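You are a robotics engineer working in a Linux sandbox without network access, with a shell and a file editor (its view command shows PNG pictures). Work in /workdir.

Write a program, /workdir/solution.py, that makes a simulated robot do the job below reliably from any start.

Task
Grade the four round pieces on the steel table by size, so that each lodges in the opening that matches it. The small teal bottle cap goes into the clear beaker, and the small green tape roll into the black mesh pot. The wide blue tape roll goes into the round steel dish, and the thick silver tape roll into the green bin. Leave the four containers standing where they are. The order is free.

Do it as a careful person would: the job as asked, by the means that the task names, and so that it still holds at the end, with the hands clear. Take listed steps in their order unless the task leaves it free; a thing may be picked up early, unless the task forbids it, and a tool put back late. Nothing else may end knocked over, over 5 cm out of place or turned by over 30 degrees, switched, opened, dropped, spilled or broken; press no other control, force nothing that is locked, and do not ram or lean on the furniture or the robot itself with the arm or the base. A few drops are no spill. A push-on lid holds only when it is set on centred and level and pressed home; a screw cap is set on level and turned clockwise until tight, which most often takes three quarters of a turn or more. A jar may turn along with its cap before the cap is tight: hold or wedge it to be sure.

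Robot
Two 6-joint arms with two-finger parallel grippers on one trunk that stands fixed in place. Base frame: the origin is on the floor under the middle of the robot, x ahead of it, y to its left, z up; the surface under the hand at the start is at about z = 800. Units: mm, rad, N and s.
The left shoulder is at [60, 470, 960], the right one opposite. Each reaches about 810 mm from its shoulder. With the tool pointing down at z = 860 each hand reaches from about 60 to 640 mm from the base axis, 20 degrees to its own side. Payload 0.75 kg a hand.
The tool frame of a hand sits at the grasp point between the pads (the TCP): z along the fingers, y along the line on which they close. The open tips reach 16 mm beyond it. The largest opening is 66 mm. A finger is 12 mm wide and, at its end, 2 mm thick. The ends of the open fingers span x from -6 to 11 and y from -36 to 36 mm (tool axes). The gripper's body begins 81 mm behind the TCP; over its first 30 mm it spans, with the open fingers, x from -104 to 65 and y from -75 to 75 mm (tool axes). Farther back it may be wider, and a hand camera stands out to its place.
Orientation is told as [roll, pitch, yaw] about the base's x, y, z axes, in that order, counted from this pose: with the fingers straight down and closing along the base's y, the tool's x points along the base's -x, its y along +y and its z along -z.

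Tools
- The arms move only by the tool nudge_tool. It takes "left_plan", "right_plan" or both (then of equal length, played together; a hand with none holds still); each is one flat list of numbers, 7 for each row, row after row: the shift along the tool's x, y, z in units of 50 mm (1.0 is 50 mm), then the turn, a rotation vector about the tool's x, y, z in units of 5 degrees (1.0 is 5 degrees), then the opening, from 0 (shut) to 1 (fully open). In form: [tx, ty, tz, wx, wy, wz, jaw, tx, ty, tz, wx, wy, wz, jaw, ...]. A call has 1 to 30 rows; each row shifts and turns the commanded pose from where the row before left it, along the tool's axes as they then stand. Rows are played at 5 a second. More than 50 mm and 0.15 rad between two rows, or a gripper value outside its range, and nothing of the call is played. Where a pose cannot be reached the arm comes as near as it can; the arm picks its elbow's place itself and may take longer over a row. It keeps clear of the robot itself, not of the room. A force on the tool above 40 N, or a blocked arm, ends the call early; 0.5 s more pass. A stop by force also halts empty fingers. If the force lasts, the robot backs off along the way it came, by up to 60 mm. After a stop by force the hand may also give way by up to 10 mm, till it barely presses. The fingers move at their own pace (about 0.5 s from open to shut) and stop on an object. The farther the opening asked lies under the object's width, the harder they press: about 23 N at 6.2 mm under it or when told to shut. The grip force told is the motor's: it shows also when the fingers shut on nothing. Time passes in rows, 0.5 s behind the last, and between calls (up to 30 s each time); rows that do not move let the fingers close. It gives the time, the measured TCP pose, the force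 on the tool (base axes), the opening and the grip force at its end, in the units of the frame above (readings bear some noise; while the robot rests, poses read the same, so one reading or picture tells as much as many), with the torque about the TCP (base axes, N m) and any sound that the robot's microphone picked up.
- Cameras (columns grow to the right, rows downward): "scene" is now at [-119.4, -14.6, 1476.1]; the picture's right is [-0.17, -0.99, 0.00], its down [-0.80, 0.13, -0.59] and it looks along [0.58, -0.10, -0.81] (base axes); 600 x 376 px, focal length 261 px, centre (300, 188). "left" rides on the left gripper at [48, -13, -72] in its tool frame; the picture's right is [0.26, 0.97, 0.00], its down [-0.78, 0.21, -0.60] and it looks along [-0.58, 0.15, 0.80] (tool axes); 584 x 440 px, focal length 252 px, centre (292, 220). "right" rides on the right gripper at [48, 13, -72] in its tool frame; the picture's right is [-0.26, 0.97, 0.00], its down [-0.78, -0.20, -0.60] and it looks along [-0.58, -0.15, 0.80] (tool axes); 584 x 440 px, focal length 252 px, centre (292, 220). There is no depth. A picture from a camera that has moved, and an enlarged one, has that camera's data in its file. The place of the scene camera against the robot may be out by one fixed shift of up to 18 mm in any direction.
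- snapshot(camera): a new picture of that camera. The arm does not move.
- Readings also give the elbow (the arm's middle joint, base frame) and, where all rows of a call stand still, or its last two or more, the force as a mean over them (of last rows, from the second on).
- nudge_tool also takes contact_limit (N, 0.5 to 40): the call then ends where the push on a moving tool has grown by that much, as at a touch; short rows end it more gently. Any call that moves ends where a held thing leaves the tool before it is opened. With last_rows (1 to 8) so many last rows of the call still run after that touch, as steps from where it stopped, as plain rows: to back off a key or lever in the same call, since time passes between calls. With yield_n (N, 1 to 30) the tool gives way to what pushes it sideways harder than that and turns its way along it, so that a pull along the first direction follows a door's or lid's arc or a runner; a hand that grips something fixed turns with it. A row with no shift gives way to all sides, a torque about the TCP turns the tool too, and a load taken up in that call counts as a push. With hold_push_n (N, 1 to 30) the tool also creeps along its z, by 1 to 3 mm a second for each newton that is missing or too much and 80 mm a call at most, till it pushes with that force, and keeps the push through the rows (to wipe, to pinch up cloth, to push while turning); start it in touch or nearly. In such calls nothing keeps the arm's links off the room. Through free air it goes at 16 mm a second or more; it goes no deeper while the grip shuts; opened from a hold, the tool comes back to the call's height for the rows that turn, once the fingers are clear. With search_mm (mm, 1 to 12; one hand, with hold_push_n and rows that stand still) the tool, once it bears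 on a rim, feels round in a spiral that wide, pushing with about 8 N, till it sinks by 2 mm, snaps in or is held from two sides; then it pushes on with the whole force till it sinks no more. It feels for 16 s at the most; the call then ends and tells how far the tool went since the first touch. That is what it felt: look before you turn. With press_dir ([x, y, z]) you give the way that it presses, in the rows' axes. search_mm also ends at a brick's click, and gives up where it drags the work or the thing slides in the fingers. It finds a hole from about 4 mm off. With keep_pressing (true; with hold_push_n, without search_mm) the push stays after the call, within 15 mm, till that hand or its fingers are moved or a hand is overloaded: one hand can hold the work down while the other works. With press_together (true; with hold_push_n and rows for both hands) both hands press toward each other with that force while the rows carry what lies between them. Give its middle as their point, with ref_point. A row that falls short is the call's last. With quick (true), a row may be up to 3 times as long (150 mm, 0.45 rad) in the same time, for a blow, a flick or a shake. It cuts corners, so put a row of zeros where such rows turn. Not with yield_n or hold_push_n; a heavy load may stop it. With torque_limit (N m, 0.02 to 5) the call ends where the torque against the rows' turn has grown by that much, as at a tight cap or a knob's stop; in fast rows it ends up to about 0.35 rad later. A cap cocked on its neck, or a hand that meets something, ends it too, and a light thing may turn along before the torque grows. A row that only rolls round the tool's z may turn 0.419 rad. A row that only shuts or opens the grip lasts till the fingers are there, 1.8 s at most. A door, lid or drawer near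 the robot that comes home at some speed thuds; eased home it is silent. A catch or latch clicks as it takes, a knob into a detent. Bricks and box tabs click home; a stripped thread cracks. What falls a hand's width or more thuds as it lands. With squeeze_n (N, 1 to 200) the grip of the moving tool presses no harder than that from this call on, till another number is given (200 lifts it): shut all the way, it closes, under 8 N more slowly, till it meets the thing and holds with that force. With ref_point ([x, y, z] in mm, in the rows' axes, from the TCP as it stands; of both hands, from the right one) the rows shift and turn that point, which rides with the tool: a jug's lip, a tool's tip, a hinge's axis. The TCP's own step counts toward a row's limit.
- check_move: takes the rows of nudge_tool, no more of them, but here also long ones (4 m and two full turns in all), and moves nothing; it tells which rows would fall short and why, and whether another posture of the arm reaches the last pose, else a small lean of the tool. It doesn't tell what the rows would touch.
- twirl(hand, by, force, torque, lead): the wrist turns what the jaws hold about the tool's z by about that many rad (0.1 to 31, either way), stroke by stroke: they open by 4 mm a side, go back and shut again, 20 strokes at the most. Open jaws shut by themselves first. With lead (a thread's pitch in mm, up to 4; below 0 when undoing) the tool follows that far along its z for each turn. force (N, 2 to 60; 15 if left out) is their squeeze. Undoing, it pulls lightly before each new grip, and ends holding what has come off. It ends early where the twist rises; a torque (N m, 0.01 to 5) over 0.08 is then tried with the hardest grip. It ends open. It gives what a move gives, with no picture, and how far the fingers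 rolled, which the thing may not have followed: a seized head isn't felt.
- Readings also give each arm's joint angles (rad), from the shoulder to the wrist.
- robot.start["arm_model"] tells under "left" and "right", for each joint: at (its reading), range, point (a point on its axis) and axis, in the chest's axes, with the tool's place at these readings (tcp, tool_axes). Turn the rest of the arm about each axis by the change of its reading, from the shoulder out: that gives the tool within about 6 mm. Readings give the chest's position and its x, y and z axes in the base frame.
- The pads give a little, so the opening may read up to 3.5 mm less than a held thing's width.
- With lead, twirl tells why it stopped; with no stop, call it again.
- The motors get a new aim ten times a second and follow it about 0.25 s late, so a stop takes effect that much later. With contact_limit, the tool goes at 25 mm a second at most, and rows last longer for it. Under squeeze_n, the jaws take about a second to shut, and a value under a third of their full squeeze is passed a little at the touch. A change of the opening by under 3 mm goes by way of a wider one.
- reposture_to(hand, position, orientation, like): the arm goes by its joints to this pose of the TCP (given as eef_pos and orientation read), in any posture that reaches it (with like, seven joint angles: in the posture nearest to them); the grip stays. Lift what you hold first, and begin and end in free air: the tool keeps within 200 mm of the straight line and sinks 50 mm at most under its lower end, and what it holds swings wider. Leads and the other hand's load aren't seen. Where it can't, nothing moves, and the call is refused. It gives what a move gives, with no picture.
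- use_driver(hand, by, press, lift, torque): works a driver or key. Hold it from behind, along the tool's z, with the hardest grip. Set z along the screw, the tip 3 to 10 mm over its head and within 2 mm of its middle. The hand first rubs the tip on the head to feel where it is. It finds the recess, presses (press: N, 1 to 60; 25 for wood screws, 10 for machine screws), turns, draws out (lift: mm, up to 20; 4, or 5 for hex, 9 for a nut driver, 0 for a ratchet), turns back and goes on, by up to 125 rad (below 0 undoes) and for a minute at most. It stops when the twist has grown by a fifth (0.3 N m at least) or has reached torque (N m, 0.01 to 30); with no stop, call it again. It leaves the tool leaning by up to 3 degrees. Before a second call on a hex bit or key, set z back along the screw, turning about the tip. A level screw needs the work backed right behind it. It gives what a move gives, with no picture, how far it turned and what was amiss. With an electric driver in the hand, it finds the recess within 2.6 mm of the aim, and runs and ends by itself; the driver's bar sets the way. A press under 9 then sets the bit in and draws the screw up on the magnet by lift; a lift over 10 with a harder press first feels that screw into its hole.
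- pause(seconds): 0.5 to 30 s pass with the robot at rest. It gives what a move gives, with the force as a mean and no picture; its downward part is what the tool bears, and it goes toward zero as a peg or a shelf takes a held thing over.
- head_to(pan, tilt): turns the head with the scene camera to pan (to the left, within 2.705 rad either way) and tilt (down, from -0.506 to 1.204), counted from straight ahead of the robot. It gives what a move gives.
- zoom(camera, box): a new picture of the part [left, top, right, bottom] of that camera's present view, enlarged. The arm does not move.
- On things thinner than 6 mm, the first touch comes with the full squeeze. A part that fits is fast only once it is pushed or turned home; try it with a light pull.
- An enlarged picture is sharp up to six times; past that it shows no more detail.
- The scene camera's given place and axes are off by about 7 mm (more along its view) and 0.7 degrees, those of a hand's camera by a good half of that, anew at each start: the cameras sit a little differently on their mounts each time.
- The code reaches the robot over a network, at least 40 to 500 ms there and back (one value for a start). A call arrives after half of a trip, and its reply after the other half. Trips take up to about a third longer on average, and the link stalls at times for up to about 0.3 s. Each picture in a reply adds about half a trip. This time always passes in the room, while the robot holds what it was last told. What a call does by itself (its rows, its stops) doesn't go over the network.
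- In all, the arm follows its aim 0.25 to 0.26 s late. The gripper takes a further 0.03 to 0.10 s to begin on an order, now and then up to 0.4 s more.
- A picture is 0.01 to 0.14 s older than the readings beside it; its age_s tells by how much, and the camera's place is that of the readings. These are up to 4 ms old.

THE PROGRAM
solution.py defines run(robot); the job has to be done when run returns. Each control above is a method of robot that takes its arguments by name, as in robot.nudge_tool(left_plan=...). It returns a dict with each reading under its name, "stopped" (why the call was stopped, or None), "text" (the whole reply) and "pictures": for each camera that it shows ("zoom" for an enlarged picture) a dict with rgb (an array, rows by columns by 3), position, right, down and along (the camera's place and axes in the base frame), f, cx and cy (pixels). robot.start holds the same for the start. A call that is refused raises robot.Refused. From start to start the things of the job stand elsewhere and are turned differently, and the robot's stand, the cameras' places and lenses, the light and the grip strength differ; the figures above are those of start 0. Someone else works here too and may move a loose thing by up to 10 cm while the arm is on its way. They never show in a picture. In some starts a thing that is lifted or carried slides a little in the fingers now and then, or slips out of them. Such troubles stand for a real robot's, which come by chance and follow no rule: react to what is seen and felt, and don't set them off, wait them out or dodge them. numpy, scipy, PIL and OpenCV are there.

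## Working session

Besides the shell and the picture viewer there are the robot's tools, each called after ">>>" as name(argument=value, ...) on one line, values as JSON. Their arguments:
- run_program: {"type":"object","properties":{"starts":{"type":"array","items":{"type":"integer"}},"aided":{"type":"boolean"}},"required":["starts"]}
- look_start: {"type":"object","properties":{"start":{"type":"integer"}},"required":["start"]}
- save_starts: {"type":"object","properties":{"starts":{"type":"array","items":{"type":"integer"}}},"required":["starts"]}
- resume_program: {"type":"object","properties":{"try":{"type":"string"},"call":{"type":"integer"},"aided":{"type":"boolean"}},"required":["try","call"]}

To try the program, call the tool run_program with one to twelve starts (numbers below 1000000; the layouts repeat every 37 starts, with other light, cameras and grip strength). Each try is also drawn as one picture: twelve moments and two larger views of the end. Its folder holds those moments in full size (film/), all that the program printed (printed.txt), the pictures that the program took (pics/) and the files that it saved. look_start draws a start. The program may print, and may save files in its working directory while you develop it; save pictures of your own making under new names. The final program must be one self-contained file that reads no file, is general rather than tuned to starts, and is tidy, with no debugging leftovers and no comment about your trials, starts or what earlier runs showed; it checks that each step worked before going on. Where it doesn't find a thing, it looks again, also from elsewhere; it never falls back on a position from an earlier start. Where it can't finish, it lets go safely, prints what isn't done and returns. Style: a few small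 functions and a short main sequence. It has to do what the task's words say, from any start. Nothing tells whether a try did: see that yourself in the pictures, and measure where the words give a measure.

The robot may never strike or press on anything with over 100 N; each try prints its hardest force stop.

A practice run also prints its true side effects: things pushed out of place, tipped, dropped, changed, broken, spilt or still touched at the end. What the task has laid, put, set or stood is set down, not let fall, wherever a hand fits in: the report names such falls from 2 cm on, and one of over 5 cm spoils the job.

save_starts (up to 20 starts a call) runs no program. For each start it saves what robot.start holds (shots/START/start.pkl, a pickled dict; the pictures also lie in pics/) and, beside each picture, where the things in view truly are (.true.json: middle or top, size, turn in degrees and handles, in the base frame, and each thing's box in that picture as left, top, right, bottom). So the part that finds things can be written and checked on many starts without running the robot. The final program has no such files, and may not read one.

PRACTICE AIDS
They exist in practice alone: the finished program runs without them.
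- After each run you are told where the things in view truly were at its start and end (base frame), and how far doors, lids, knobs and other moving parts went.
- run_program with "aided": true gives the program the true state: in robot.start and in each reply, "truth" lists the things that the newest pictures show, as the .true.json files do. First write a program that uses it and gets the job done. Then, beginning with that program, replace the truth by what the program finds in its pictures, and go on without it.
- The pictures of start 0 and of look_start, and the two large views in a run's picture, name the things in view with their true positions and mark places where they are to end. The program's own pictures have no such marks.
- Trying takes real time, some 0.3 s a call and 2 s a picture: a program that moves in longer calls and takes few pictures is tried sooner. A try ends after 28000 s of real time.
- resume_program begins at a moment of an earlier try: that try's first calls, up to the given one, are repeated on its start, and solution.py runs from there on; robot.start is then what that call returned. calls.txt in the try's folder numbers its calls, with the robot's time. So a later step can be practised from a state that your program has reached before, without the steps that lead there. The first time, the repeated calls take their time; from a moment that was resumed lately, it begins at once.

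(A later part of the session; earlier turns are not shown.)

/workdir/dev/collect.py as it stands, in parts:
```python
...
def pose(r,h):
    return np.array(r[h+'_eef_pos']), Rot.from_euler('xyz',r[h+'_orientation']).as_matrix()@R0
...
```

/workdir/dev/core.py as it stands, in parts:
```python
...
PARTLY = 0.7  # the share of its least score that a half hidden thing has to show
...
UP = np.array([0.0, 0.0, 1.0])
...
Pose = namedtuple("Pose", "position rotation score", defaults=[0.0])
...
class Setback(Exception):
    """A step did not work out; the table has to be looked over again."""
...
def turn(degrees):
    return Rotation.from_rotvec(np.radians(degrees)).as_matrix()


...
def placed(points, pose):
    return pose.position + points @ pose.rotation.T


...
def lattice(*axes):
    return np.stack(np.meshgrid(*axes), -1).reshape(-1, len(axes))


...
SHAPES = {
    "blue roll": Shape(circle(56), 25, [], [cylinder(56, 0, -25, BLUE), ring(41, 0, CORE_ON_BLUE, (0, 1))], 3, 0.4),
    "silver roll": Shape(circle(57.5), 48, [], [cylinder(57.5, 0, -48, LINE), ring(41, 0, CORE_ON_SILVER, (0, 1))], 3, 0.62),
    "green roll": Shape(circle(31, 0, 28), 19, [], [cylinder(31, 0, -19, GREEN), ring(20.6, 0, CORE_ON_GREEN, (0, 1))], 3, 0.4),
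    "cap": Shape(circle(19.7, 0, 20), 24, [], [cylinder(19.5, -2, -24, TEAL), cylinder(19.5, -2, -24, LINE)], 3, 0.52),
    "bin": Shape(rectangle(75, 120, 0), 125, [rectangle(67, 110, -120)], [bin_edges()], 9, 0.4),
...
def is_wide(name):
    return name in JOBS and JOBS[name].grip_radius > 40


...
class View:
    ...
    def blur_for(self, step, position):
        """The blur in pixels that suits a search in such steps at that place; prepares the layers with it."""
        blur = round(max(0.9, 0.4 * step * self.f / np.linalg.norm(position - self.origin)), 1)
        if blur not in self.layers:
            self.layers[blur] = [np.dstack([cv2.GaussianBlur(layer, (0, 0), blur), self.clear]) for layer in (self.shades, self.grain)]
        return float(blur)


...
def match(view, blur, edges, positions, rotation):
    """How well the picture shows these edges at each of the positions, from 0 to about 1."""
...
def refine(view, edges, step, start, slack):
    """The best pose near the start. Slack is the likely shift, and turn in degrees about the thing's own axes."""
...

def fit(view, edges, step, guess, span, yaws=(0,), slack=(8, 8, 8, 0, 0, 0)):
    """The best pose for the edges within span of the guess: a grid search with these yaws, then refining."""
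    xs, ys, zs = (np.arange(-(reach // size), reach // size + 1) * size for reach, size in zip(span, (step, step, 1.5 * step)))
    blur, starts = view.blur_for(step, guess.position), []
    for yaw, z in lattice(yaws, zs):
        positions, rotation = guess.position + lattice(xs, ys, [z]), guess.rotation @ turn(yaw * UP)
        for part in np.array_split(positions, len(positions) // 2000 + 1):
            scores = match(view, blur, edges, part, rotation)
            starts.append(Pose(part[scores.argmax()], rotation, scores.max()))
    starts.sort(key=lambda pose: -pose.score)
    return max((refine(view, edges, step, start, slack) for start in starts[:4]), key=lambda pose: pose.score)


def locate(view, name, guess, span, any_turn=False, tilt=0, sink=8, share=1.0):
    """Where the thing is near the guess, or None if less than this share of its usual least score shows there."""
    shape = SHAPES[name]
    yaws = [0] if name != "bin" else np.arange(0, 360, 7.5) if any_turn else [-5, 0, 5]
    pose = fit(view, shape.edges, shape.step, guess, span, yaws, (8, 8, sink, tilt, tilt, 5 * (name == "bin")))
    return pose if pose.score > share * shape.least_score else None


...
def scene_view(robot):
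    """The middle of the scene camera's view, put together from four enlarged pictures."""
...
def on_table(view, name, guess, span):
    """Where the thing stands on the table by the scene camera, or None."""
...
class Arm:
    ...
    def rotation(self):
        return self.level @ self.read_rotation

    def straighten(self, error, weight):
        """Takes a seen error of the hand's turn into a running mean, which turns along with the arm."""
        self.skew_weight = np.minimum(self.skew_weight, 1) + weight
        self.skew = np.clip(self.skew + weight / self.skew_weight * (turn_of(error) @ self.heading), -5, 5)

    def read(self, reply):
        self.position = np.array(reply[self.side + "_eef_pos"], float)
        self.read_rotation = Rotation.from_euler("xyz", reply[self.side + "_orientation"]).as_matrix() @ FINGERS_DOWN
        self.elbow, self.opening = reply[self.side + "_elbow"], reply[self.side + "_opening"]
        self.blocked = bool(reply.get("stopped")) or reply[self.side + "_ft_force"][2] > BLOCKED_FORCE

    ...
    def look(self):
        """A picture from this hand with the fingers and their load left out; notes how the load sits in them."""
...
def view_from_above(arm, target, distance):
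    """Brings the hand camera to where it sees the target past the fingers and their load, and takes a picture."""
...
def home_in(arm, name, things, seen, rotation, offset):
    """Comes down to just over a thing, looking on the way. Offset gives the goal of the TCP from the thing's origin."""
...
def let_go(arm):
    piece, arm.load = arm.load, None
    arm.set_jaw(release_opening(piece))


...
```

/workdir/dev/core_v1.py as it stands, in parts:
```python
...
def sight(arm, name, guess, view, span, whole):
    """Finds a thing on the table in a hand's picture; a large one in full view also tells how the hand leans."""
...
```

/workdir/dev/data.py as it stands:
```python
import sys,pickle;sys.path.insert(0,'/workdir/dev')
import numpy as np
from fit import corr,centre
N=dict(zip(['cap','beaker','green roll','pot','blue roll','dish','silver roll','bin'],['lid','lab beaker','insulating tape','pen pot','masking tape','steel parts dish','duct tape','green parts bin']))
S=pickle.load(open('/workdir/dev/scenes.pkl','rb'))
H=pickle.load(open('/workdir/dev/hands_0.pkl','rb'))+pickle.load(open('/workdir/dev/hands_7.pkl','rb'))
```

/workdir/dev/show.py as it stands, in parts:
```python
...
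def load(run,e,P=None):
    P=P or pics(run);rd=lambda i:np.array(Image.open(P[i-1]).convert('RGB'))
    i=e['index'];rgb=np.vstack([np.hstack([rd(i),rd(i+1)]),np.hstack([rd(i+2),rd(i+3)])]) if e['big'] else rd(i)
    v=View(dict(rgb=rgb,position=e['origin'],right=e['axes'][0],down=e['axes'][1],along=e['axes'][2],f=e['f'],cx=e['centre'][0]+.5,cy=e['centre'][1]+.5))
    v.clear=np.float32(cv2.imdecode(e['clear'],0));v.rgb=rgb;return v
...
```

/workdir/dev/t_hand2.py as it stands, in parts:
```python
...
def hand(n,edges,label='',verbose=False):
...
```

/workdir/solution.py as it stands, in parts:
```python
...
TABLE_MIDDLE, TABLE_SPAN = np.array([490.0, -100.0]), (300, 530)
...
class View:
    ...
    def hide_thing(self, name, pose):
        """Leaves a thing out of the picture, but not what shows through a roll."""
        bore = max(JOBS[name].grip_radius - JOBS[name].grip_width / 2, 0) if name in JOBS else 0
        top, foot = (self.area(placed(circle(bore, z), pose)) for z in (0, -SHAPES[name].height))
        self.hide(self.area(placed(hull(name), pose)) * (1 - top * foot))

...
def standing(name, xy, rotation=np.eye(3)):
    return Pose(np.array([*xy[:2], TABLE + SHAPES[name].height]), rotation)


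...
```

```bash
cd /workdir; sed -n 330,800p dev/core.py
```

```text
    return View(dict(tiles[0][0], rgb=np.vstack([np.hstack([tile["rgb"] for tile in row]) for row in tiles])))


def on_table(view, name, guess, span):
    """Where the thing stands on the table by the scene camera, or None."""
    pose = locate(view, name, guess, (*span, 0), any_turn=True)
    if pose is None:
        return None
    view.hide_thing(name, pose)
    ray = pose.position - view.origin
    return pose._replace(position=view.origin + ray * (guess.position[2] - view.origin[2]) / ray[2])


def survey(robot):
    view = scene_view(robot)
    found = {name: on_table(view, name, standing(name, TABLE_MIDDLE), TABLE_SPAN) for name in SHAPES}
    return {name: pose for name, pose in found.items() if pose}


# ---------------------------------------------------------------- an arm

class Arm:
    """One arm. Its joints are soft and have play, so every move goes by the measured pose till the hand is there."""

    def __init__(self, robot, side):
        self.robot, self.side, self.sign = robot, side, 1 if side == "left" else -1
        self.shoulder = np.add(robot.start["chest position"], robot.start["arm_model"][side]["point"][1])
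        self.body = hand_body(self.sign)
        self.skew, self.skew_weight = np.zeros(3), np.full(3, 0.1)  # from the hand's turn as read to its turn as seen
        self.shift = np.zeros(3)  # from where the scene camera puts a thing to where this hand finds it
        self.senses = np.zeros(3)  # the ways in which the base, shoulder and elbow joints last turned
        self.mount_errors = []  # from where the camera sees the fingers to where they are read, in tool axes
        self.jaw, self.load, self.grip, self.taken_from = FULL_OPENING, None, None, None
        self.read(robot.start)
        camera = View(robot.start["pictures"][side])
        self.camera = Pose((camera.origin - self.position) @ self.rotation, camera.axes @ self.rotation)

    @property
    def wrist(self):
        return self.position - WRIST * self.rotation[:, 2]

    @property
    def heading(self):
        return turn(self.bearing(self.position - WRIST * self.read_rotation[:, 2]) * UP)

    @property
    def level(self):
        return turn(self.heading @ self.skew)

    @property
    def rotation(self):
        return self.level @ self.read_rotation

    def straighten(self, error, weight):
        """Takes a seen error of the hand's turn into a running mean, which turns along with the arm."""
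        self.skew_weight = np.minimum(self.skew_weight, 1) + weight
        self.skew = np.clip(self.skew + weight / self.skew_weight * (turn_of(error) @ self.heading), -5, 5)

    def read(self, reply):
        self.position = np.array(reply[self.side + "_eef_pos"], float)
        self.read_rotation = Rotation.from_euler("xyz", reply[self.side + "_orientation"]).as_matrix() @ FINGERS_DOWN
        self.elbow, self.opening = reply[self.side + "_elbow"], reply[self.side + "_opening"]
        self.blocked = bool(reply.get("stopped")) or reply[self.side + "_ft_force"][2] > BLOCKED_FORCE

    def send(self, rows):
        plan = [float(value) for row in rows for value in (*row, self.jaw / FULL_OPENING)]
        self.read(self.robot.nudge_tool(**{self.side + "_plan": plan}))
        if self.load and self.opening < JOBS[self.load].grip_width / 2:
            lost, self.load = self.load, None
            raise Setback(f"the {lost} slipped out of the fingers")

    def levers(self, point):
        """The axes of the base, shoulder and elbow joints, and how a point moves as each of them turns."""
        axes = self.heading.T[[2, 1, 1]]
        return axes, np.cross(axes, point - np.array([self.shoulder, self.shoulder, self.elbow]))

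    def note_senses(self, wrist_way, least):
        """Notes which way the joints turn that go by at least this angle (rad) as the wrist goes that way."""
        turns = np.linalg.solve(self.levers(self.wrist)[1].T, wrist_way)
        self.senses = np.where(abs(turns) > least, np.sign(turns), self.senses)

    def take_up(self, wrist_way):
        """A row that takes up the play of the joints that are to turn back. The shoulder's grows with the reach."""
        before, reach = self.senses, np.linalg.norm(self.position - self.shoulder) / 1000
        self.note_senses(wrist_way, 0.003)
        angles = (self.senses - before) * (0.003, 0.009 + 0.017 * reach, 0.009)
        axes, ways = self.levers(self.position)
        return *(angles @ ways @ self.read_rotation / 50), *(np.degrees(angles) @ axes @ self.read_rotation / 5)

    def nudge(self, position, rotation, row_length=35):
        way, twist = position - self.position, turn_of(self.rotation.T @ rotation)
        wrist_way = position - WRIST * rotation[:, 2] - self.wrist
        count = int(min(29, max(np.linalg.norm(way) / row_length, np.linalg.norm(twist) / 6.5) + 1))
        rows = [(*(way @ self.read_rotation @ turn(twist * row / count) / 50 / count), *(twist / 5 / count))
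                for row in range(count)]
        self.send([self.take_up(wrist_way), *rows])
        self.note_senses(wrist_way, 0.05)

    def move(self, position, rotation):
        for _ in range(4):
            if np.linalg.norm(position - self.position) < 6 and np.allclose(rotation, self.rotation, atol=0.03):
                break
            self.nudge(position, rotation)
            if self.blocked:
                raise Setback(f"the {self.side} hand was stopped on its way")

    def lower(self, position, rotation, step):
        """Comes down to the position in steps, stops where something is in the way, and tells how much is left."""
        stalls = 0
        while True:
            before = self.position[2]
            self.nudge(np.array([*position[:2], max(position[2], before - step)]), rotation, step / 2)
            stalls += self.position[2] > before - 1.5
            if self.blocked or stalls == 2 or self.position[2] < position[2] + 2:
                return self.position[2] - position[2]

    def set_jaw(self, opening):
        self.jaw = opening
        self.send(np.zeros((3, 6)))

    def load_points(self):
        return placed(hull(self.load), self.grip) if self.load else np.zeros((0, 3))

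    def cruise_height(self, rotation):
        return CRUISE - (np.vstack([fingers(self.opening), self.body, self.load_points()]) @ rotation[2]).min()

    def rise(self):
        height = self.cruise_height(self.rotation)
        if self.position[2] < height - 10:
            self.move(np.array([*self.position[:2], height]), self.rotation)

    def park(self):
        self.rise()
        self.jaw = self.jaw if self.load else FULL_OPENING
        self.move(np.array([220, 400 * self.sign, 1120]), FINGERS_DOWN)

    def bearing(self, position):
        return np.degrees(np.arctan2(*(position - self.shoulder)[1::-1]))

    def strain(self, positions, rotations):
        """A cost for poses near full stretch; endless beyond it and where the wrist would have to flip."""
        axis = rotations[..., 2]
        wrist = positions - WRIST * axis - self.shoulder
        distance, flat = np.linalg.norm(wrist, axis=-1), np.linalg.norm(wrist[..., :2], axis=-1)
        forearm = np.arctan2(wrist[..., 2], flat) - np.arccos(np.minimum(distance / 606, 1))
        bend = (axis * wrist)[..., :2].sum(-1) / flat * np.sin(forearm) - axis[..., 2] * np.cos(forearm)
        return np.where((distance < 586) & (bend > 0.25), 0.5 * np.maximum(distance - 560, 0), np.inf)

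    def look(self):
        """A picture from this hand with the fingers and their load left out; notes how the load sits in them."""
        view = View(self.robot.snapshot(camera=self.side)["pictures"][self.side])
        self.read_rotation = view.axes.T @ self.camera.rotation
        self.position = view.origin - self.read_rotation @ self.camera.position
        tool = Pose(self.position, self.rotation)
        view.axes, view.origin = view.axes @ self.level.T, placed(self.camera.position, tool)
        if not self.load and self.opening > 40:
            seen = fit(view, finger_edges(self.opening), 1.5, tool, (12, 12, 12))
            if seen.score > 0.45:
                self.mount_errors.append((tool.position - seen.position) @ tool.rotation)
        if self.mount_errors:
            view.origin += tool.rotation @ np.median(self.mount_errors, 0)
        for side in (-1, 1):
            view.hide(view.area(placed(finger(self.opening, side, [0, 57, 68]), tool)))
        if self.load:
            guess = Pose(placed(self.grip.position, tool), tool.rotation @ self.grip.rotation)
            seen = locate(view, self.load, guess, (9, 9, 9), tilt=8, share=PARTLY) or guess
            self.grip = Pose((seen.position - tool.position) @ tool.rotation, tool.rotation.T @ seen.rotation)
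            view.hide_thing(self.load, seen)
        return view


# ---------------------------------------------------------------- choosing hand poses

class HeightMap:
    """The heights on the table, cell by square millimetre, with every thing grown sideways and upward."""
    CORNER, SIZE = np.array([-200, -1000]), (1300, 1800)

    def __init__(self, things, left_out, sideways, upward):
        heights = np.full(self.SIZE, TABLE, np.float32)
        fence = min(FENCE, *(placed(SHAPES[name].outline, pose)[:, 1].min() - 25 for name, pose in things.items()))
        heights[:, :int(fence - self.CORNER[1])] = 2 * TABLE
        for name in sorted(things.keys() - {left_out}, key=JOBS.__contains__):
            for outline in (SHAPES[name].outline, *SHAPES[name].hollow):
                points = placed(outline, things[name])
                cv2.fillConvexPoly(heights, self.cells(points)[:, ::-1].copy(), points[:, 2].max() + upward)
        disc = np.hypot(*np.mgrid[-15:16, -15:16]) <= sideways
        self.heights = cv2.dilate(heights, np.uint8(disc))

    def cells(self, points):
        return np.int32(np.round(points[:, :2] - self.CORNER))

    def lowest(self, positions, points):
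        """How low these points, given from the TCP, can come straight down with the TCP over each position."""
        stride = np.array([self.SIZE[1], 1])
        index = (self.cells(positions) @ stride)[:, None] + np.int32(np.round(points[:, :2])) @ stride
        return (self.heights.take(index, mode="clip") - points[:, 2]).max(1)


def release_opening(piece):
    """Wide enough that the piece cannot jam between the fingers as it tips."""
    job = JOBS[piece]
    return np.hypot(job.grip_width, job.grip_depth) + 4


def plan_release(arm, piece, grip, things, maps):
    """The cost, the place of the piece in its container's axes and the hand's rotation for the shortest fall."""
    job, container = JOBS[piece], things[JOBS[piece].container]
    floor = SHAPES[job.container].hollow[-1]
    room = floor[:, :2].max(0) - SHAPES[piece].outline[:, 0].max()
    spots = lattice(np.linspace(-1, 1, 7), np.linspace(-1, 1, 7))
    centre = placed(-SHAPES[piece].height / 2 * UP, grip)
    near = np.vstack([placed(hull(piece), grip), fingers(release_opening(piece))])
    rest = container.position[2] + floor[0, 2] + SHAPES[piece].height / 2
    targets = placed(np.c_[spots * room, np.zeros(len(spots))], container)
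    bearing = arm.bearing(container.position + arm.shift)
    best = (np.inf, None, None)
    for yaw, lean, toward in lattice(range(-90, 91, 15), range(0, 61, 5), range(-40, 41, 20)):
        rotation = hand_rotation(bearing + yaw, lean, bearing + toward)
        tilt = np.degrees(np.arccos(np.clip((rotation @ grip.rotation)[2, 2], -1, 1)))
        if tilt > 45 or (lean == 0 and toward != 0):
            continue
        positions = targets - rotation @ centre
        positions[:, 2] = CRUISE - (near @ rotation[2]).min()
        cost = arm.strain(positions + arm.shift * (1, 1, 0), rotation)
        if np.isinf(cost).all():
            continue
        positions[:, 2] = np.maximum(maps[0].lowest(positions, near @ rotation.T), maps[1].lowest(positions, arm.body @ rotation.T))
        centres = positions + rotation @ centre
        cost += centres[:, 2] - rest + 4 * (spots ** 2).sum(1) + 0.03 * abs(yaw) + 0.03 * abs(toward) + 0.1 * tilt
        cost[centres[:, 2] > container.position[2] + 15] = np.inf
        if cost.min() < best[0]:
            best = (cost.min(), centres[cost.argmin()] - container.position, rotation)
    return best


def grip_pose(arm, piece, lean):
    """The piece in tool axes as the leaning fingers take it: across its middle, or by its wall beside the camera."""
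    job, rotation = JOBS[piece], hand_rotation(0, lean, 0).T
    return Pose(np.array([4, arm.sign * job.grip_radius, 11]) + (job.grip_depth - 5) * rotation[:, 2], rotation)


def pick_opening(piece):
    return min(JOBS[piece].grip_width + 28, FULL_OPENING)


def height_maps(things, piece):
    """A tight map for the fingers and their load, and a roomy one for the rest of the hand."""
    return HeightMap(things, piece, 3.5, 0), HeightMap(things, piece, 13, 6)


def plan_grasp(arm, piece, things):
    """The grip and the hand's rotation that keep clear of the neighbours and suit the container best."""
    maps, top = height_maps(things, piece), things[piece].position
    bearing = arm.bearing(top + arm.shift)
    hand = np.vstack([fingers(pick_opening(piece)), arm.body])
    best = (np.inf, None, None)
    for lean in range(0, 46, 5):
        grip, options = grip_pose(arm, piece, lean), []
        for yaw in range(-105, 106, 15):
            rotation = hand_rotation(bearing + yaw, lean, bearing + yaw)
            position = top - rotation @ grip.position
            above = np.array([*position[:2], arm.cruise_height(rotation) + SHAPES[piece].height - JOBS[piece].grip_depth])
            tight, roomy = (max(0, heights.lowest(position[None], hand @ rotation.T)[0] - position[2]) for heights in maps)
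            strain = arm.strain(np.array([position, above]) + arm.shift * (1, 1, 0), rotation).max()
            options.append((strain + 20 * tight + roomy + 0.05 * abs(yaw) + 0.3 * lean, rotation))
        cost, rotation = min(options, key=lambda option: option[0])
        if cost < best[0]:
            cost += plan_release(arm, piece, grip, things, maps)[0]
        if cost < best[0]:
            best = (cost, grip, rotation)
    return best


# ---------------------------------------------------------------- steps

def view_from_above(arm, target, distance):
    """Brings the hand camera to where it sees the target past the fingers and their load, and takes a picture."""
    ray = np.array([-0.25, -0.45 * arm.sign, 1] if is_wide(arm.load) else [-0.18 if arm.load else -0.28, 0, 1])
    bearing, options = arm.bearing(target), []
    for lean in range(0, 51, 5):
        rotation = hand_rotation(bearing + 90 * arm.sign * is_wide(arm.load), lean, bearing)
        nearest, way = target - rotation @ arm.camera.position, -rotation @ ray / np.linalg.norm(ray)
        position = nearest + way * max(distance, (arm.cruise_height(rotation) - nearest[2]) / way[2])
        options.append((arm.strain(position, rotation) + 0.2 * lean, position, rotation))
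    cost, position, rotation = min(options, key=lambda option: option[0])
    if np.isinf(cost):
        raise Setback(f"the {arm.side} hand cannot get a view of the place")
    arm.rise()
    arm.move(position, rotation)
    return arm.look()


def first_sight(arm, name, things):
    """Finds a thing with the hand's camera. All but the small pieces also show how far the hand is askew."""
    guess = things[name]._replace(position=things[name].position + arm.shift)
    view = view_from_above(arm, guess.position, max(160, 2.4 * SHAPES[name].outline.max()))
    weight = np.array([2, 2, 1] if name == "bin" else [0, 0, 0] if name in JOBS and not is_wide(name) else [1, 1, 0])
    seen = locate(view, name, guess, (48, 48, 24), tilt=5 * weight.any())
    if not seen:
        arm.shift = np.zeros(3)
        raise Setback(f"the {name} is not where it was seen")
    level = arm.level
    arm.straighten(guess.rotation @ seen.rotation.T, weight)
    righting = arm.level @ level.T
    seen = Pose(arm.position + righting @ (seen.position - arm.position), righting @ seen.rotation)
    arm.shift = seen.position - things[name].position
    return seen


def sight_again(arm, name, things, seen, span):
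    """A closer look. Under a wide roll too little shows to tell the height by, or to be sure that the thing is gone."""
    covered = is_wide(arm.load)
    depth, tilt, sink = (0, 0, 1.5) if covered else (span / 2, 3, 8)
    again = locate(arm.look(), name, seen, (span, span, depth), tilt=tilt, sink=sink, share=PARTLY)
    if covered and not again:
        now = on_table(scene_view(arm.robot), name, things[name], (110, 110))
        again = None if now and np.linalg.norm(now.position - things[name].position) > 15 else seen
    if not again:
        raise Setback(f"the {name} is no longer under the hand")
    return again


def home_in(arm, name, things, seen, rotation, offset):
    """Comes down to just over a thing, looking on the way. Offset gives the goal of the TCP from the thing's origin."""
    arm.move(np.array([*(seen.position + offset())[:2], arm.cruise_height(rotation)]), rotation)
    for gap in (40, 12, 8, 8, 8):
        height = seen.position[2] + gap - (np.vstack([fingers(arm.opening), arm.load_points()]) @ rotation[2]).min()
        if arm.lower(np.array([*(seen.position + offset())[:2], height]), rotation, 40) > 8:
            raise Setback(f"something is in the way over the {name}")
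        seen = sight_again(arm, name, things, seen, 21 if gap == 40 else 12)
        if gap < 40 and np.linalg.norm((seen.position + offset() - arm.position)[:2]) < 2.5:
            break
    return seen


def pick(arm, piece, things):
    seen = first_sight(arm, piece, things)
    cost, grip, rotation = plan_grasp(arm, piece, things)
    if np.isinf(cost):
        raise Setback(f"the {arm.side} hand cannot take the {piece} to its container")
    arm.jaw, offset = pick_opening(piece), -rotation @ grip.position
    seen = home_in(arm, piece, things, seen, rotation, lambda: offset)
    if arm.lower(seen.position + offset, rotation, 12) > 6:
        raise Setback(f"the fingers did not get down to the {piece}")
    arm.set_jaw(0)
    if abs(arm.opening - JOBS[piece].grip_width) > 5:
        arm.set_jaw(pick_opening(piece))
        raise Setback(f"the fingers missed the {piece}")
    arm.load, arm.grip, arm.taken_from = piece, grip, Pose(arm.position, rotation)
    arm.rise()


def let_go(arm):
    piece, arm.load = arm.load, None
    arm.set_jaw(release_opening(piece))


def put_back(arm):
    position, rotation, _ = arm.taken_from
    arm.rise()
    arm.move(np.array([*position[:2], arm.cruise_height(rotation)]), rotation)
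    arm.lower(position, rotation, 12)
    let_go(arm)
    arm.rise()


def place(arm, things):
    piece, name = arm.load, JOBS[arm.load].container
    seen = first_sight(arm, name, things)
    cost, spot, rotation = plan_release(arm, piece, arm.grip, things, height_maps(things, piece))
    if np.isinf(cost):
        put_back(arm)
        raise Setback(f"the {arm.side} hand cannot reach into the {name}")

    def offset():
        return spot - rotation @ placed(-SHAPES[piece].height / 2 * UP, arm.grip)

    seen = home_in(arm, name, things, seen, rotation, offset)
    if arm.lower(seen.position + offset(), rotation, 12) > 12:
        raise Setback(f"the {piece} did not go down into the {name}")
    let_go(arm)
    if not is_wide(piece):
        arm.set_jaw(0)  # shut fingers cannot catch on the narrow rim, and they feel whether the piece has gone
        if arm.opening > 5:
            arm.load = piece
            raise Setback(f"the {piece} did not leave the fingers")
    arm.rise()


def look_for(arms, name, spots):
    """Looks for a thing with the hand cameras, spot by spot, and tells where it stands as the scene camera would."""
    for spot in spots:
        guess = standing(name, spot)
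        arm = min(arms, key=lambda arm: (arm.load is not None, np.linalg.norm(guess.position - arm.shoulder)))
        seen = locate(view_from_above(arm, guess.position + arm.shift, 280), name, guess, (150, 150, 18), any_turn=True)
        arm.park()
        if seen:
            return standing(name, seen.position - arm.shift, seen.rotation)
    raise Missing(f"the {name} is nowhere to be seen")


def is_sorted(arms, piece, things, fresh):
    """Whether the piece lies in its container. What the last survey missed of the two is looked for by hand."""
    container, held = JOBS[piece].container, any(arm.load for arm in arms)
    for name in [container] if held else [container, piece]:
        if name not in fresh:
            known = [things[other].position for other in (container, name) if other in things]
            things[name] = look_for(arms, name, [*known, *lattice([360, 580], [-450, -200, 50, 280])])
    if held:
        return False
    offset = (things[piece].position - things[container].position) @ things[container].rotation
    return (abs(offset[:2]) < SHAPES[container].outline[:, :2].max(0) - 12).all()


def carry_over(arms, piece, things):
    arm = next((arm for arm in arms if arm.load), None)
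    if not arm:
        arm = min(arms, key=lambda arm: plan_grasp(arm, piece, things)[0])
        pick(arm, piece, things)
    place(arm, things)


def look_over(robot, arms, things):
    """Clears the view, notes where the things are now, and tells which were seen."""
    for arm in arms:
        arm.park()
    fresh = survey(robot)
    things.update(fresh)
    return fresh


def sort_piece(robot, arms, piece, things, fresh):
    """Works on a piece till it is seen in its container. Gives the survey that showed it there, or None."""
    for attempt in range(TRIES + 1):
        try:
            fresh = fresh or look_over(robot, arms, things)
            if is_sorted(arms, piece, things, fresh):
                return fresh
            if attempt < TRIES:
                carry_over(arms, piece, things)
        except (Setback, robot.Refused) as setback:
            print(f"Setback: {setback}.")
        except Missing as missing:
            print(f"Giving up: {missing}.")
            break
        fresh = None
    print(f"Not done: the {piece} is not in the {JOBS[piece].container}.")
    for arm in arms:
        with suppress(Setback, robot.Refused):
            if arm.load:
                put_back(arm)
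            arm.park()
    return None


def run(robot):
    arms = [Arm(robot, side) for side in ("left", "right")]
    robot.head_to(pan=-0.15, tilt=0.85)
    things, fresh = {}, None
    for piece in JOBS:
        fresh = sort_piece(robot, arms, piece, things, fresh)
```

```bash
cd /workdir; cat dev/tail.py; cat dev/build.sh; cat dev/t_far.py; cat dev/show.py; cat dev/lg.sh; ls runs | tail -30
```

```text
# ================= development logging (not part of the final program) =================
import pickle as _pk, time as _time, traceback as _tb
_LOG, _TXT, _STATE = [], [], dict(truth=None, pic=0, clock=0, calls=0)
_NAMES = dict(zip(['cap','beaker','green roll','pot','blue roll','dish','silver roll','bin'],['lid','lab beaker','insulating tape','pen pot','masking tape','steel parts dish','duct tape','green parts bin']))
def _say(*a): _TXT.append('%5.1f #%d ' % (_STATE['clock'], _STATE['calls']) + ' '.join(str(np.round(x, 1)) if isinstance(x, (np.ndarray, float, np.floating)) else str(x) for x in a))
def _true(name):
    t = [t for t in _STATE['truth'] or [] if t['name'] == _NAMES[name]]
    return t[0] if t else None
class _Proxy:
    def __init__(s, robot): s._r = robot; s.start = robot.start; s.Refused = robot.Refused
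    def __getattr__(s, k):
        def call(**kw):
            r = getattr(s._r, k)(**kw); _STATE['calls'] += 1
            _STATE['clock'] = r.get('clock', _STATE['clock'])
            if r.get('pictures'):
                _STATE['pic'] += 1; _STATE['truth'] = r.get('truth')
                for p in r['pictures'].values(): p['index'] = _STATE['pic']
            if k == 'nudge_tool':
                h = 'left' if 'left_plan' in kw else 'right'
                snd = [l for l in r['text'].split('\n') if 'sound' in l.lower() or 'heard' in l.lower()]
                _say('   nudge', h[0], len(kw[h + '_plan']) // 7, np.array(r[h + '_eef_pos']), np.degrees(r[h + '_orientation']), 'F', np.array(r[h + '_ft_force']), 'open', r[h + '_opening'], r['stopped'] or '', *snd)
            return r
        return call
_init0 = View.__init__
def _init(s, picture):
    _init0(s, picture); s.index = picture.get('index', 0)
View.__init__ = _init
_fit0 = fit
def fit(view, edges, step, guess, span, turns=(0,), slack=(8, 8, 8, 0, 0, 0)):
    t0 = _time.process_time(); r = _fit0(view, edges, step, guess, span, turns, slack)
    name = next((n for n in SHAPES if SHAPES[n].edges is edges), 'fingers')
    t = _true(name) if name in SHAPES else None
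    _LOG.append(dict(name=name, index=view.index, big=view.f > 500, origin=view.origin.copy(), axes=view.axes.copy(), f=view.f, centre=view.centre, clear=cv2.imencode('.png', np.uint8(view.clear))[1], guess=tuple(guess), span=span, turns=turns, slack=slack, result=tuple(r), truth=_STATE['truth'], clock=_STATE['clock']))
    extra = ['vs true', r.position - np.r_[t['centre'][:2], t['foot_top_z'][1]]] if t else []
    _say(' fit', 'scene' if view.f > 500 else 'hand', 'pic%d' % view.index, name, 'score %.2f' % r.score, r.position, 'moved', r.position - guess.position if span[0] < 200 else '', *extra, '%.1fs' % (_time.process_time() - t0))
    return r
def _wrap(name):
    f = globals()[name]
    def g(*a, **k):
        _say(name, *[x for x in a if isinstance(x, str)])
        try: r = f(*a, **k)
        except Setback as e:
            _say('SETBACK', name, e); raise
        if name == 'plan_grasp' and r[1] is not None: _say('plan', a[0].side, r[0], 'lean', np.degrees(np.arccos(min(1, -r[2][2, 2]))))
        if name == 'first_sight': _say('shift', a[0].shift, 'skew', a[0].skew, 'mount', np.median(a[0].mount_errors, 0) if a[0].mount_errors else None)
        if name == 'home_in':
            arm = a[0]; goal = r.position + a[5](); _say('homed', a[1], 'goal', goal, 'off', goal - arm.position)
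            if arm.load and _true(arm.load) and _true(a[1]):
                c = placed(-SHAPES[arm.load].height / 2 * UP, arm.grip); believed = arm.position + arm.rotation @ c - r.position
                true = np.subtract(_true(arm.load)['centre'], [*_true(a[1])['centre'][:2], _true(a[1])['foot_top_z'][1]])
                _say('CHECK', a[1], 'grip', arm.grip.position, 'want', (goal + a[4] @ c - r.position), 'believed', believed, 'ERROR', true - believed)
        return r
    globals()[name] = g
for _n in ('survey', 'first_sight', 'plan_grasp', 'home_in', 'pick', 'place', 'let_go', 'put_back', 'look_for'): _wrap(_n)
_run0 = run
def run(robot):
    t0 = _time.time()
    try: _run0(_Proxy(robot))
    except Exception:
        _say(_tb.format_exc()); print(_tb.format_exc()[-600:])
    finally:
        print('clock %.0f real %.0f calls %d' % (_STATE['clock'], _time.time() - t0, _STATE['calls']))
        open('log.txt', 'w').write('\n'.join(_TXT) + '\n'); _pk.dump(_LOG, open('log.pkl', 'wb'))
#!/bin/bash
cat /workdir/dev/core.py /workdir/dev/tail.py > /workdir/solution.py
import pickle,sys,glob
from show import *
from data import N
np.set_printoptions(suppress=True,linewidth=200)
name,load_=sys.argv[1],sys.argv[2]
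for run in sorted(glob.glob('/workdir/runs/0*_*')):
    if run.split('/')[-1][:3] not in ('006','007','010'): continue
    L=pickle.load(open(run+'/log.pkl','rb'))
    for e in [e for e in L if e['name']==name and not e['big'] and e['span'][0]==48][:1]:
        v=load(run,e);T={t['name']:t for t in e['truth']}
        held=[h for h in L if h['index']==e['index'] and h['name']==load_][0]
        hp=Pose(*held['result']);he=placed(-SHAPES[load_].height/2*UP,hp)-T[N[load_]]['centre']
        true=np.r_[T[N[name]]['centre'][:2],T[N[name]]['foot_top_z'][1]];g=Pose(*e['guess']);line='%12s held err %s guess %s |'%(run.split('/')[-1],he.round(),(g.position-true).round())
        for zs,tilt,sink in ((24,5,8),(0,0,2),(0,1.5,2),(0,3,3)):
            f=locate(v,name,g,(48,48,zs),tilt=tilt,sink=sink,share=0)
            R=g.rotation@f.rotation.T;p=v.origin+R@(f.position-v.origin)
            line+=' %.2f %s %s |'%(f.score,(p-true).round(),turn_of(R).round())
        print(line.replace('.]',']').replace('. ',' ').replace('  ',' '))
import sys,pickle,glob,json
from core import *
from PIL import Image
def pics(run): return sorted(f for f in glob.glob(run+'/pics/*.png') if not f.split('/')[-1].startswith('000_'))
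def load(run,e,P=None):
    P=P or pics(run);rd=lambda i:np.array(Image.open(P[i-1]).convert('RGB'))
    i=e['index'];rgb=np.vstack([np.hstack([rd(i),rd(i+1)]),np.hstack([rd(i+2),rd(i+3)])]) if e['big'] else rd(i)
    v=View(dict(rgb=rgb,position=e['origin'],right=e['axes'][0],down=e['axes'][1],along=e['axes'][2],f=e['f'],cx=e['centre'][0]+.5,cy=e['centre'][1]+.5))
    v.clear=np.float32(cv2.imdecode(e['clear'],0));v.rgb=rgb;return v
def draw(im,v,edges,pose,col):
    for ed in edges:
        P=placed(ed.points,pose);d=P-v.origin
        side=1*((d*(ed.face@pose.rotation.T)).sum(1)<=0)-((d*(ed.other@pose.rotation.T)).sum(1)<0)
        l=d@v.axes.T;uv=v.centre+v.f*l[:,:2]/np.maximum(l[:,2:],5)
        for (a,b),s in zip(uv,side):
            if s and 0<=a<im.shape[1] and 0<=b<im.shape[0]: cv2.circle(im,(int(a*8),int(b*8)),(14 if v.clear[int(b),int(a)] else 5),col,-1,cv2.LINE_AA,3)
def sheet(items,cols=3,out='/tmp/a.png',scale=1,crop=300):
    ims=[]
    for run,i in items:
        L=[e for e in pickle.load(open(run+'/log.pkl','rb')) if e['index']==i];v=load(run,L[-1]);im=(255*(v.rgb/255)**.75).astype('uint8');txt='%s pic%d'%(run.split('/')[-1],i)
        for e in L:
            if e['name']=='fingers':continue
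            v.clear=np.float32(cv2.imdecode(e['clear'],0));draw(im,v,SHAPES[e['name']].edges,Pose(*e['result']),(255,0,0) if e['name'] not in JOBS else (255,255,0));txt+=' %s %.2f'%(e['name'][:5],e['result'][2])
        im=cv2.resize(im,(584,366),interpolation=cv2.INTER_AREA) if L[-1]['big'] and cols>1 else im
        if cols>1: im=im[:crop]
        im=im.copy();cv2.putText(im,txt,(3,im.shape[0]-6),0,.45,(0,255,255),1);ims.append(im)
    while len(ims)%cols:ims.append(ims[0]*0)
    M=np.vstack([np.hstack(ims[k:k+cols]) for k in range(0,len(ims),cols)]);Image.fromarray(cv2.resize(M,None,fx=scale,fy=scale,interpolation=cv2.INTER_AREA)).save(out)
if __name__=='__main__':
    items=[]
    for a in sys.argv[2:]:
        r,l=a.split(':');items+=[('/workdir/runs/'+r,int(i)) for i in l.split(',')]
    sheet(items,int(sys.argv[1]))
#!/bin/bash
# usage: lg.sh run t0 t1 [all]
if [ -z "$4" ]; then F="fit scene\|fingers\|nudge\|plan_grasp"; else F="fingers\|plan_grasp\|fit scene"; fi
sed 's/  */ /g; s/\[ /[/g; s/ \]/]/g; s/ score//; s/ fit hand//; s/ [0-9.]*s$//' /workdir/runs/$1/log.txt | awk -v a=${2:-0} -v b=${3:-9999} '$1>=a && $1<=b' | grep -v "$F" | cut -c1-160
002_start0
003_start0
004_start0
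005_start0
005_start1
005_start10
005_start14
005_start16
005_start17
005_start19
005_start2
005_start3
005_start5
005_start6
005_start7
006_start0
007_start10
007_start16
007_start5
007_start6
008_start16
008_start5
009_start10
009_start43
010_start10
010_start16
010_start38
010_start40
010_start5
010_start56
```

```bash
cd /workdir/dev; cp core.py core_v3.py; cat > t_slide.py <<'EOF'
import pickle,sys,glob
from show import *
from data import N
np.set_printoptions(suppress=True,linewidth=220,precision=2)
name,load_='bin','silver roll'
for run in sorted(glob.glob('/workdir/runs/0*_*')):
    if run.split('/')[-1][:3] not in ('010',): continue
    L=pickle.load(open(run+'/log.pkl','rb'))
    for e in [e for e in L if e['name']==name and not e['big'] and e['span'][0]<40][:3]:
        v=load(run,e);T={t['name']:t for t in e['truth']}
        if N[load_] not in T or N[name] not in T: continue
        held=[h for h in L if h['index']==e['index'] and h['name']==load_][0]
        hp=Pose(*held['result']);he=placed(-SHAPES[load_].height/2*UP,hp)-T[N[load_]]['centre']
        true=np.r_[T[N[name]]['centre'][:2],T[N[name]]['foot_top_z'][1]]+he;r=Pose(*e['result'])
        off=(r.position-true)@r.rotation
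        b=v.blur_for(3,r.position)
        ys=np.arange(-30,31,6)
        base=r.position-r.rotation@[0,off[1],0]
        prof=[match(v,b,SHAPES['bin'].edges,base+lattice(np.arange(-6,7,1.),[y],[0])@r.rotation.T,r.rotation).max() for y in ys]
        print('%12s pic%3d sc %.2f err(bin axes) %s'%(run.split('/')[-1],e['index'],r.score,off.round()),np.array(prof))
EOF
python3 t_slide.py
```

```text
 010_start10 pic  9 sc 0.46 err(bin axes) [ 4.  2. -7.] [0.23 0.23 0.26 0.24 0.24 0.43 0.43 0.26 0.28 0.26 0.28]
 010_start10 pic 10 sc 0.38 err(bin axes) [ 2.  2. -6.] [0.15 0.16 0.13 0.15 0.16 0.35 0.35 0.19 0.14 0.19 0.19]
 010_start16 pic 10 sc 0.30 err(bin axes) [ -7. -23.   4.] [0.25 0.29 0.29 0.29 0.3  0.31 0.29 0.27 0.28 0.26 0.24]
 010_start16 pic 11 sc 0.25 err(bin axes) [ -7. -35.   5.] [0.22 0.22 0.21 0.23 0.23 0.22 0.27 0.22 0.18 0.2  0.18]
 010_start16 pic 16 sc 0.24 err(bin axes) [-0. -7.  4.] [0.2  0.24 0.2  0.21 0.25 0.25 0.21 0.22 0.16 0.17 0.16]
 010_start38 pic  9 sc 0.31 err(bin axes) [  6. -15. -31.] [0.04 0.07 0.28 0.29 0.21 0.03 0.02 0.   0.   0.01 0.03]
 010_start38 pic 10 sc 0.32 err(bin axes) [  1. -15. -31.] [0.04 0.08 0.29 0.31 0.23 0.05 0.04 0.04 0.05 0.05 0.1 ]
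 010_start38 pic 11 sc 0.30 err(bin axes) [ -6. -16. -32.] [0.02 0.08 0.28 0.27 0.17 0.01 0.01 0.02 0.01 0.06 0.1 ]
 010_start40 pic  9 sc 0.37 err(bin axes) [ 3.  2. -4.] [0.12 0.15 0.16 0.13 0.16 0.35 0.27 0.12 0.13 0.11 0.11]
 010_start40 pic 10 sc 0.34 err(bin axes) [ 3.  2. -4.] [0.12 0.13 0.09 0.13 0.13 0.27 0.26 0.15 0.05 0.1  0.11]
  010_start5 pic  9 sc 0.44 err(bin axes) [ 3. -1.  4.] [0.24 0.24 0.22 0.35 0.31 0.44 0.36 0.29 0.29 0.31 0.31]
  010_start5 pic 10 sc 0.43 err(bin axes) [1. 1. 3.] [0.22 0.19 0.2  0.3  0.22 0.44 0.36 0.24 0.24 0.29 0.22]
  010_start5 pic 11 sc 0.41 err(bin axes) [2. 2. 0.] [0.2  0.2  0.19 0.3  0.28 0.4  0.33 0.26 0.2  0.25 0.27]
 010_start56 pic  9 sc 0.30 err(bin axes) [-11.   3. -21.] [0.13 0.15 0.12 0.14 0.18 0.25 0.28 0.13 0.11 0.1  0.09]
 010_start56 pic 10 sc 0.25 err(bin axes) [-26.   6. -21.] [0.08 0.1  0.1  0.07 0.1  0.18 0.25 0.15 0.06 0.04 0.05]
 010_start56 pic 20 sc 0.30 err(bin axes) [  7.  -6. -13.] [0.21 0.21 0.2  0.19 0.3  0.27 0.21 0.21 0.2  0.18 0.18]
```

```bash
cd /workdir/dev; python3 - <<'EOF'
s=open('core.py').read()
old=s[s.index('def fit(view'):s.index('def locate(')]
new='''def fit(view, edges, step, guess, span, yaws=(0,), slack=(8, 8, 8, 0, 0, 0)):
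    """The best pose for the edges within span of the guess: a grid search with these yaws, then refining."""
    def merit(scores, positions):
        return scores - 0.05 * ((positions - guess.position) ** 2).sum(-1) / max(span) ** 2

    xs, ys, zs = (np.arange(-(reach // size), reach // size + 1) * size for reach, size in zip(span, (step, step, 1.5 * step)))
    blur, starts = view.blur_for(step, guess.position), []
    for yaw, z in lattice(yaws, zs):
        positions, rotation = guess.position + lattice(xs, ys, [z]), guess.rotation @ turn(yaw * UP)
        for part in np.array_split(positions, len(positions) // 2000 + 1):
            merits = merit(match(view, blur, edges, part, rotation), part)
            starts.append(Pose(part[merits.argmax()], rotation, merits.max()))
    starts.sort(key=lambda pose: -pose.score)
    return max((refine(view, edges, step, start, slack) for start in starts[:4]), key=lambda pose: merit(pose.score, pose.position))


'''
s=s.replace(old,new)
old=s[s.index('def first_sight('):s.index('def home_in(')]
new='''def sight(view, arm, name, guess, span, tilt, share):
    """Locates a thing under the hand. Past a wide roll too little of it shows to tell its height and tilt by."""
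    if is_wide(arm.load):
        return locate(view, name, guess, (span, span, 0), sink=2, share=PARTLY)
    return locate(view, name, guess, (span, span, span / 2), tilt=tilt, share=share)


def first_sight(arm, name, things):
    """Finds a thing with the hand's camera. A big thing in full view also shows how far the hand is askew."""
    guess = things[name]._replace(position=things[name].position + arm.shift)
    view = view_from_above(arm, guess.position, max(160, 2.4 * SHAPES[name].outline.max()))
    shows_tilt = SHAPES[name].outline.max() > 35 and not is_wide(arm.load)
    seen = sight(view, arm, name, guess, 48, 5 * shows_tilt, 1)
    if not seen:
        arm.shift = np.zeros(3)
        raise Setback(f"the {name} is not where it was seen")
    level = arm.level
    arm.straighten(guess.rotation @ seen.rotation.T, np.array([shows_tilt, shows_tilt, name == "bin"], float))
    righting = arm.level @ level.T
    seen = Pose(arm.position + righting @ (seen.position - arm.position), righting @ seen.rotation)
    arm.shift = seen.position - things[name].position
    return seen


def has_moved(robot, name, things):
    now = on_table(scene_view(robot), name, things[name], (110, 110))
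    return now and np.linalg.norm(now.position - things[name].position) > 20


def sight_again(arm, name, things, seen, span, may_be_hidden):
    """A closer look. Where the hand's camera may be blind to the thing, the scene camera is asked if it has gone."""
    again = sight(arm.look(), arm, name, seen, span, 3, PARTLY)
    if not again and (not may_be_hidden or has_moved(arm.robot, name, things)):
        raise Setback(f"the {name} is no longer under the hand")
    return again or seen


'''
s=s.replace(old,new)
s=s.replace("seen = sight_again(arm, name, things, seen, 21 if gap == 40 else 12)","seen = sight_again(arm, name, things, seen, 21 if gap == 40 else 12, is_wide(arm.load))")
s=s.replace('''        raise Setback(f"the {piece} did not go down into the {name}")
    let_go(arm)
''','''        raise Setback(f"the {piece} did not go down into the {name}")
    sight_again(arm, name, things, seen, 9, True)
    let_go(arm)
''')
open('core.py','w').write(s)
EOF
cat t_hand2.py | head -70; ls /workdir/shots | head -80 | tr '\n' ' '
```

```text
import sys,pickle,time
from core import *
import core
from data import N,H,S,corr,centre
from base import pose
st={s:pickle.load(open(f'/workdir/shots/{s}/start.pkl','rb')) for s in (0,1,2,7,10,14)}
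def tool(s,h,c):
    p,R=pose(st[s],h);c0=st[s]['pictures'][h];A0=np.array([c0[k] for k in('right','down','along')]);A=np.array([c[k] for k in('right','down','along')])
    R1=A.T@A0@R;return Pose(c['position']-R1@R.T@(c0['position']-p),R1)
def project(v,P):
    l=(P-v.origin)@v.axes.T;return v.centre+v.f*l[:2]/l[2]
C={}
def cases(n):
    if n in C:return C[n]
    out=[]
    for s,h,e,x in H:
        t=[t for t in e['truth'] if t['name']==N[n]]
        if e['tag']!=N[n] or not t:continue
        c=e['cam'];v=View(c);f=fit(v,finger_edges(66),1.5,tool(s,h,c),(12,12,12))
        for sd in(-1,1):v.hide(v.area(placed(finger(66,sd,[0,57,68]),f)))
        vc=View(corr(c,x));P=np.r_[centre(t[0]),TABLE+SHAPES[n].height];Q=v.origin+v.axes.T@vc.axes@(P-vc.origin)
        if 0<project(v,Q)[1]<440:out.append((s,v,Pose(Q,v.axes.T@vc.axes@turn(UP*t[0]['yaw']*(n=='bin')))))
    C[n]=out;return out
def hand(n,edges,label='',verbose=False):
    rng=np.random.default_rng(0);out=[]
    for s,v,Q in cases(n):
        g=Q._replace(position=Q.position+rng.uniform(-1,1,3)*[15,15,8])
        f=fit(v,edges,SHAPES[n].step,g,(24,24,16))
        b=max(fit(v,edges,SHAPES[n].step,Q._replace(position=Q.position+d),(18,18,12)).score for d in ([55,0,0],[0,55,0],[0,-55,0]))
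        out.append(np.r_[f.score,b,f.position-Q.position,np.linalg.norm(Q.position-v.origin)])
        if verbose:print(s,out[-1].round(2))
    out=np.array(out);near=out[:,5]<np.median(out[:,5])
    print(n,label,len(out),'score min %.2f mean %.2f false %.2f'%(out[:,0].min(),out[:,0].mean(),out[:,1].max()),'| near',out[near,2:5].mean(0).round(1),out[near,2:5].std(0).round(1),'| far',out[~near,2:5].mean(0).round(1),out[~near,2:5].std(0).round(1))
V={}
def scene(n,edges,label=''):
    out=[]
    for s,(c,tr,x) in S.items():
        if s not in V:V[s]=View(c),View(corr(c,x))
        v,vc=V[s];t=[t for t in tr if t['name']==N[n]][0];P=np.r_[centre(t),TABLE+SHAPES[n].height]
        ray=v.axes.T@np.r_[(project(vc,P)-v.centre)/v.f,1];Q=v.origin+ray*(P[2]-v.origin[2])/ray[2]
        v.clear[:]=1;v.layers={};f=fit(v,edges,SHAPES[n].step,Pose(Q,np.eye(3)),(15,15,0));r=f.position-v.origin;e=v.origin+r*(P[2]-v.origin[2])/r[2]-Q
        v.hide_thing(n,f);b=fit(v,edges,SHAPES[n].step,standing(n,TABLE_MIDDLE),(*TABLE_SPAN,0))
        out.append(np.r_[f.score,b.score,e[:2]]);del V[s]
    out=np.array(out);print(n,label,'scene min %.2f mean %.2f false %.2f'%(out[:,0].min(),out[:,0].mean(),out[:,1].max()),out[:,2:].mean(0).round(1),out[:,2:].std(0).round(1))
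def overlay(n,edges,size=100,scale=4,cols=4,out='/tmp/a.png'):
    from show import draw
    from PIL import Image
    import copy
    rng=np.random.default_rng(0);ims=[]
    for s,v,Q in cases(n):
        g=Q._replace(position=Q.position+rng.uniform(-1,1,3)*[15,15,8]);f=fit(v,edges,SHAPES[n].step,g,(24,24,16))
        c=project(v,Q.position-SHAPES[n].height/3*UP);sh=v.shades;rgb=np.dstack([sh[...,0]+(2*sh[...,1]-sh[...,2])/3,sh[...,0]-(sh[...,1]+sh[...,2])/3,sh[...,0]+(2*sh[...,2]-sh[...,1])/3]);rgb=np.clip(np.exp(rgb)-10,0,255)
        x0,y0=[int(np.clip(c[k]-size/2,0,rgb.shape[1-k]-size)) for k in (0,1)]
        im=cv2.resize((255*(rgb[y0:y0+size,x0:x0+size]/255)**.8).astype('uint8'),None,fx=scale,fy=scale,interpolation=cv2.INTER_CUBIC)
        w=copy.copy(v);w.centre=(v.centre-[x0,y0]+.5)*scale-.5;w.f=v.f*scale;w.clear=cv2.resize(v.clear[y0:y0+size,x0:x0+size],None,fx=scale,fy=scale);draw(im,w,edges,f,(255,0,0));draw(im,w,edges[:1],Q,(255,255,0))
        cv2.putText(im,'%d %.2f %s'%(s,f.score,(f.position-Q.position).round(0)),(3,15),0,.5,(0,0,255),1);ims.append(im)
    while len(ims)%cols:ims.append(ims[0]*0)
    Image.fromarray(np.vstack([np.hstack(ims[k:k+cols]) for k in range(0,len(ims),cols)])).save(out)
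0 1 10 11 12 13 14 15 16 17 18 19 2 3 4 5 6 7 8 9 
```

```bash
cd /workdir/dev; ./build.sh; python3 -c "import ast;ast.parse(open('/workdir/solution.py').read())"; python3 - <<'EOF'
import pickle,glob
from show import *
from data import N
np.set_printoptions(suppress=True,linewidth=220,precision=2)
for run in sorted(glob.glob('/workdir/runs/010_*')):
    L=pickle.load(open(run+'/log.pkl','rb'))
    es=[e for e in L if e['big'] and e['span'][0]>200]
    first=[e for e in es if e['index']==es[0]['index']]
    v=load(run,first[0]);v.clear[:]=1
    out=[]
    for name,e in zip(SHAPES,first):
        p=locate(v,name,standing(name,TABLE_MIDDLE),(*TABLE_SPAN,0),any_turn=True)
        if p: v.hide_thing(name,p)
        out.append('%s %.2f %.0f'%(name[:4],p.score,np.linalg.norm(p.position-e['result'][0])) if p else name+' NONE')
    print(run[-12:],out)
EOF
```

```text
/010_start10 ['blue 0.72 0', 'silv 0.91 0', 'gree 0.70 0', 'cap 0.90 0', 'bin 0.66 0', 'dish 1.01 0', 'pot 0.77 0', 'beak 0.80 0']
/010_start16 ['blue 0.70 0', 'silv 0.87 0', 'gree 0.64 0', 'cap 0.91 0', 'bin 0.58 0', 'dish 0.98 0', 'pot 0.80 0', 'beak 0.69 0']
/010_start38 ['blue 0.70 0', 'silv 0.87 0', 'gree 0.68 0', 'cap 0.90 0', 'bin 0.58 0', 'dish 0.91 0', 'pot 0.83 0', 'beak 0.79 0']
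/010_start40 ['blue 0.73 0', 'silv 0.90 0', 'gree 0.72 0', 'cap 0.95 0', 'bin 0.64 0', 'dish 0.99 0', 'pot 0.57 0', 'beak 0.85 0']
s/010_start5 ['blue 0.70 0', 'silv 0.86 0', 'gree 0.64 0', 'cap 0.90 0', 'bin 0.58 0', 'dish 0.98 0', 'pot 0.71 0', 'beak 0.64 0']
/010_start56 ['blue 0.69 0', 'silv 0.90 0', 'gree 0.65 0', 'cap 0.87 0', 'bin 0.66 0', 'dish 1.02 0', 'pot 0.74 0', 'beak 0.78 0']
```

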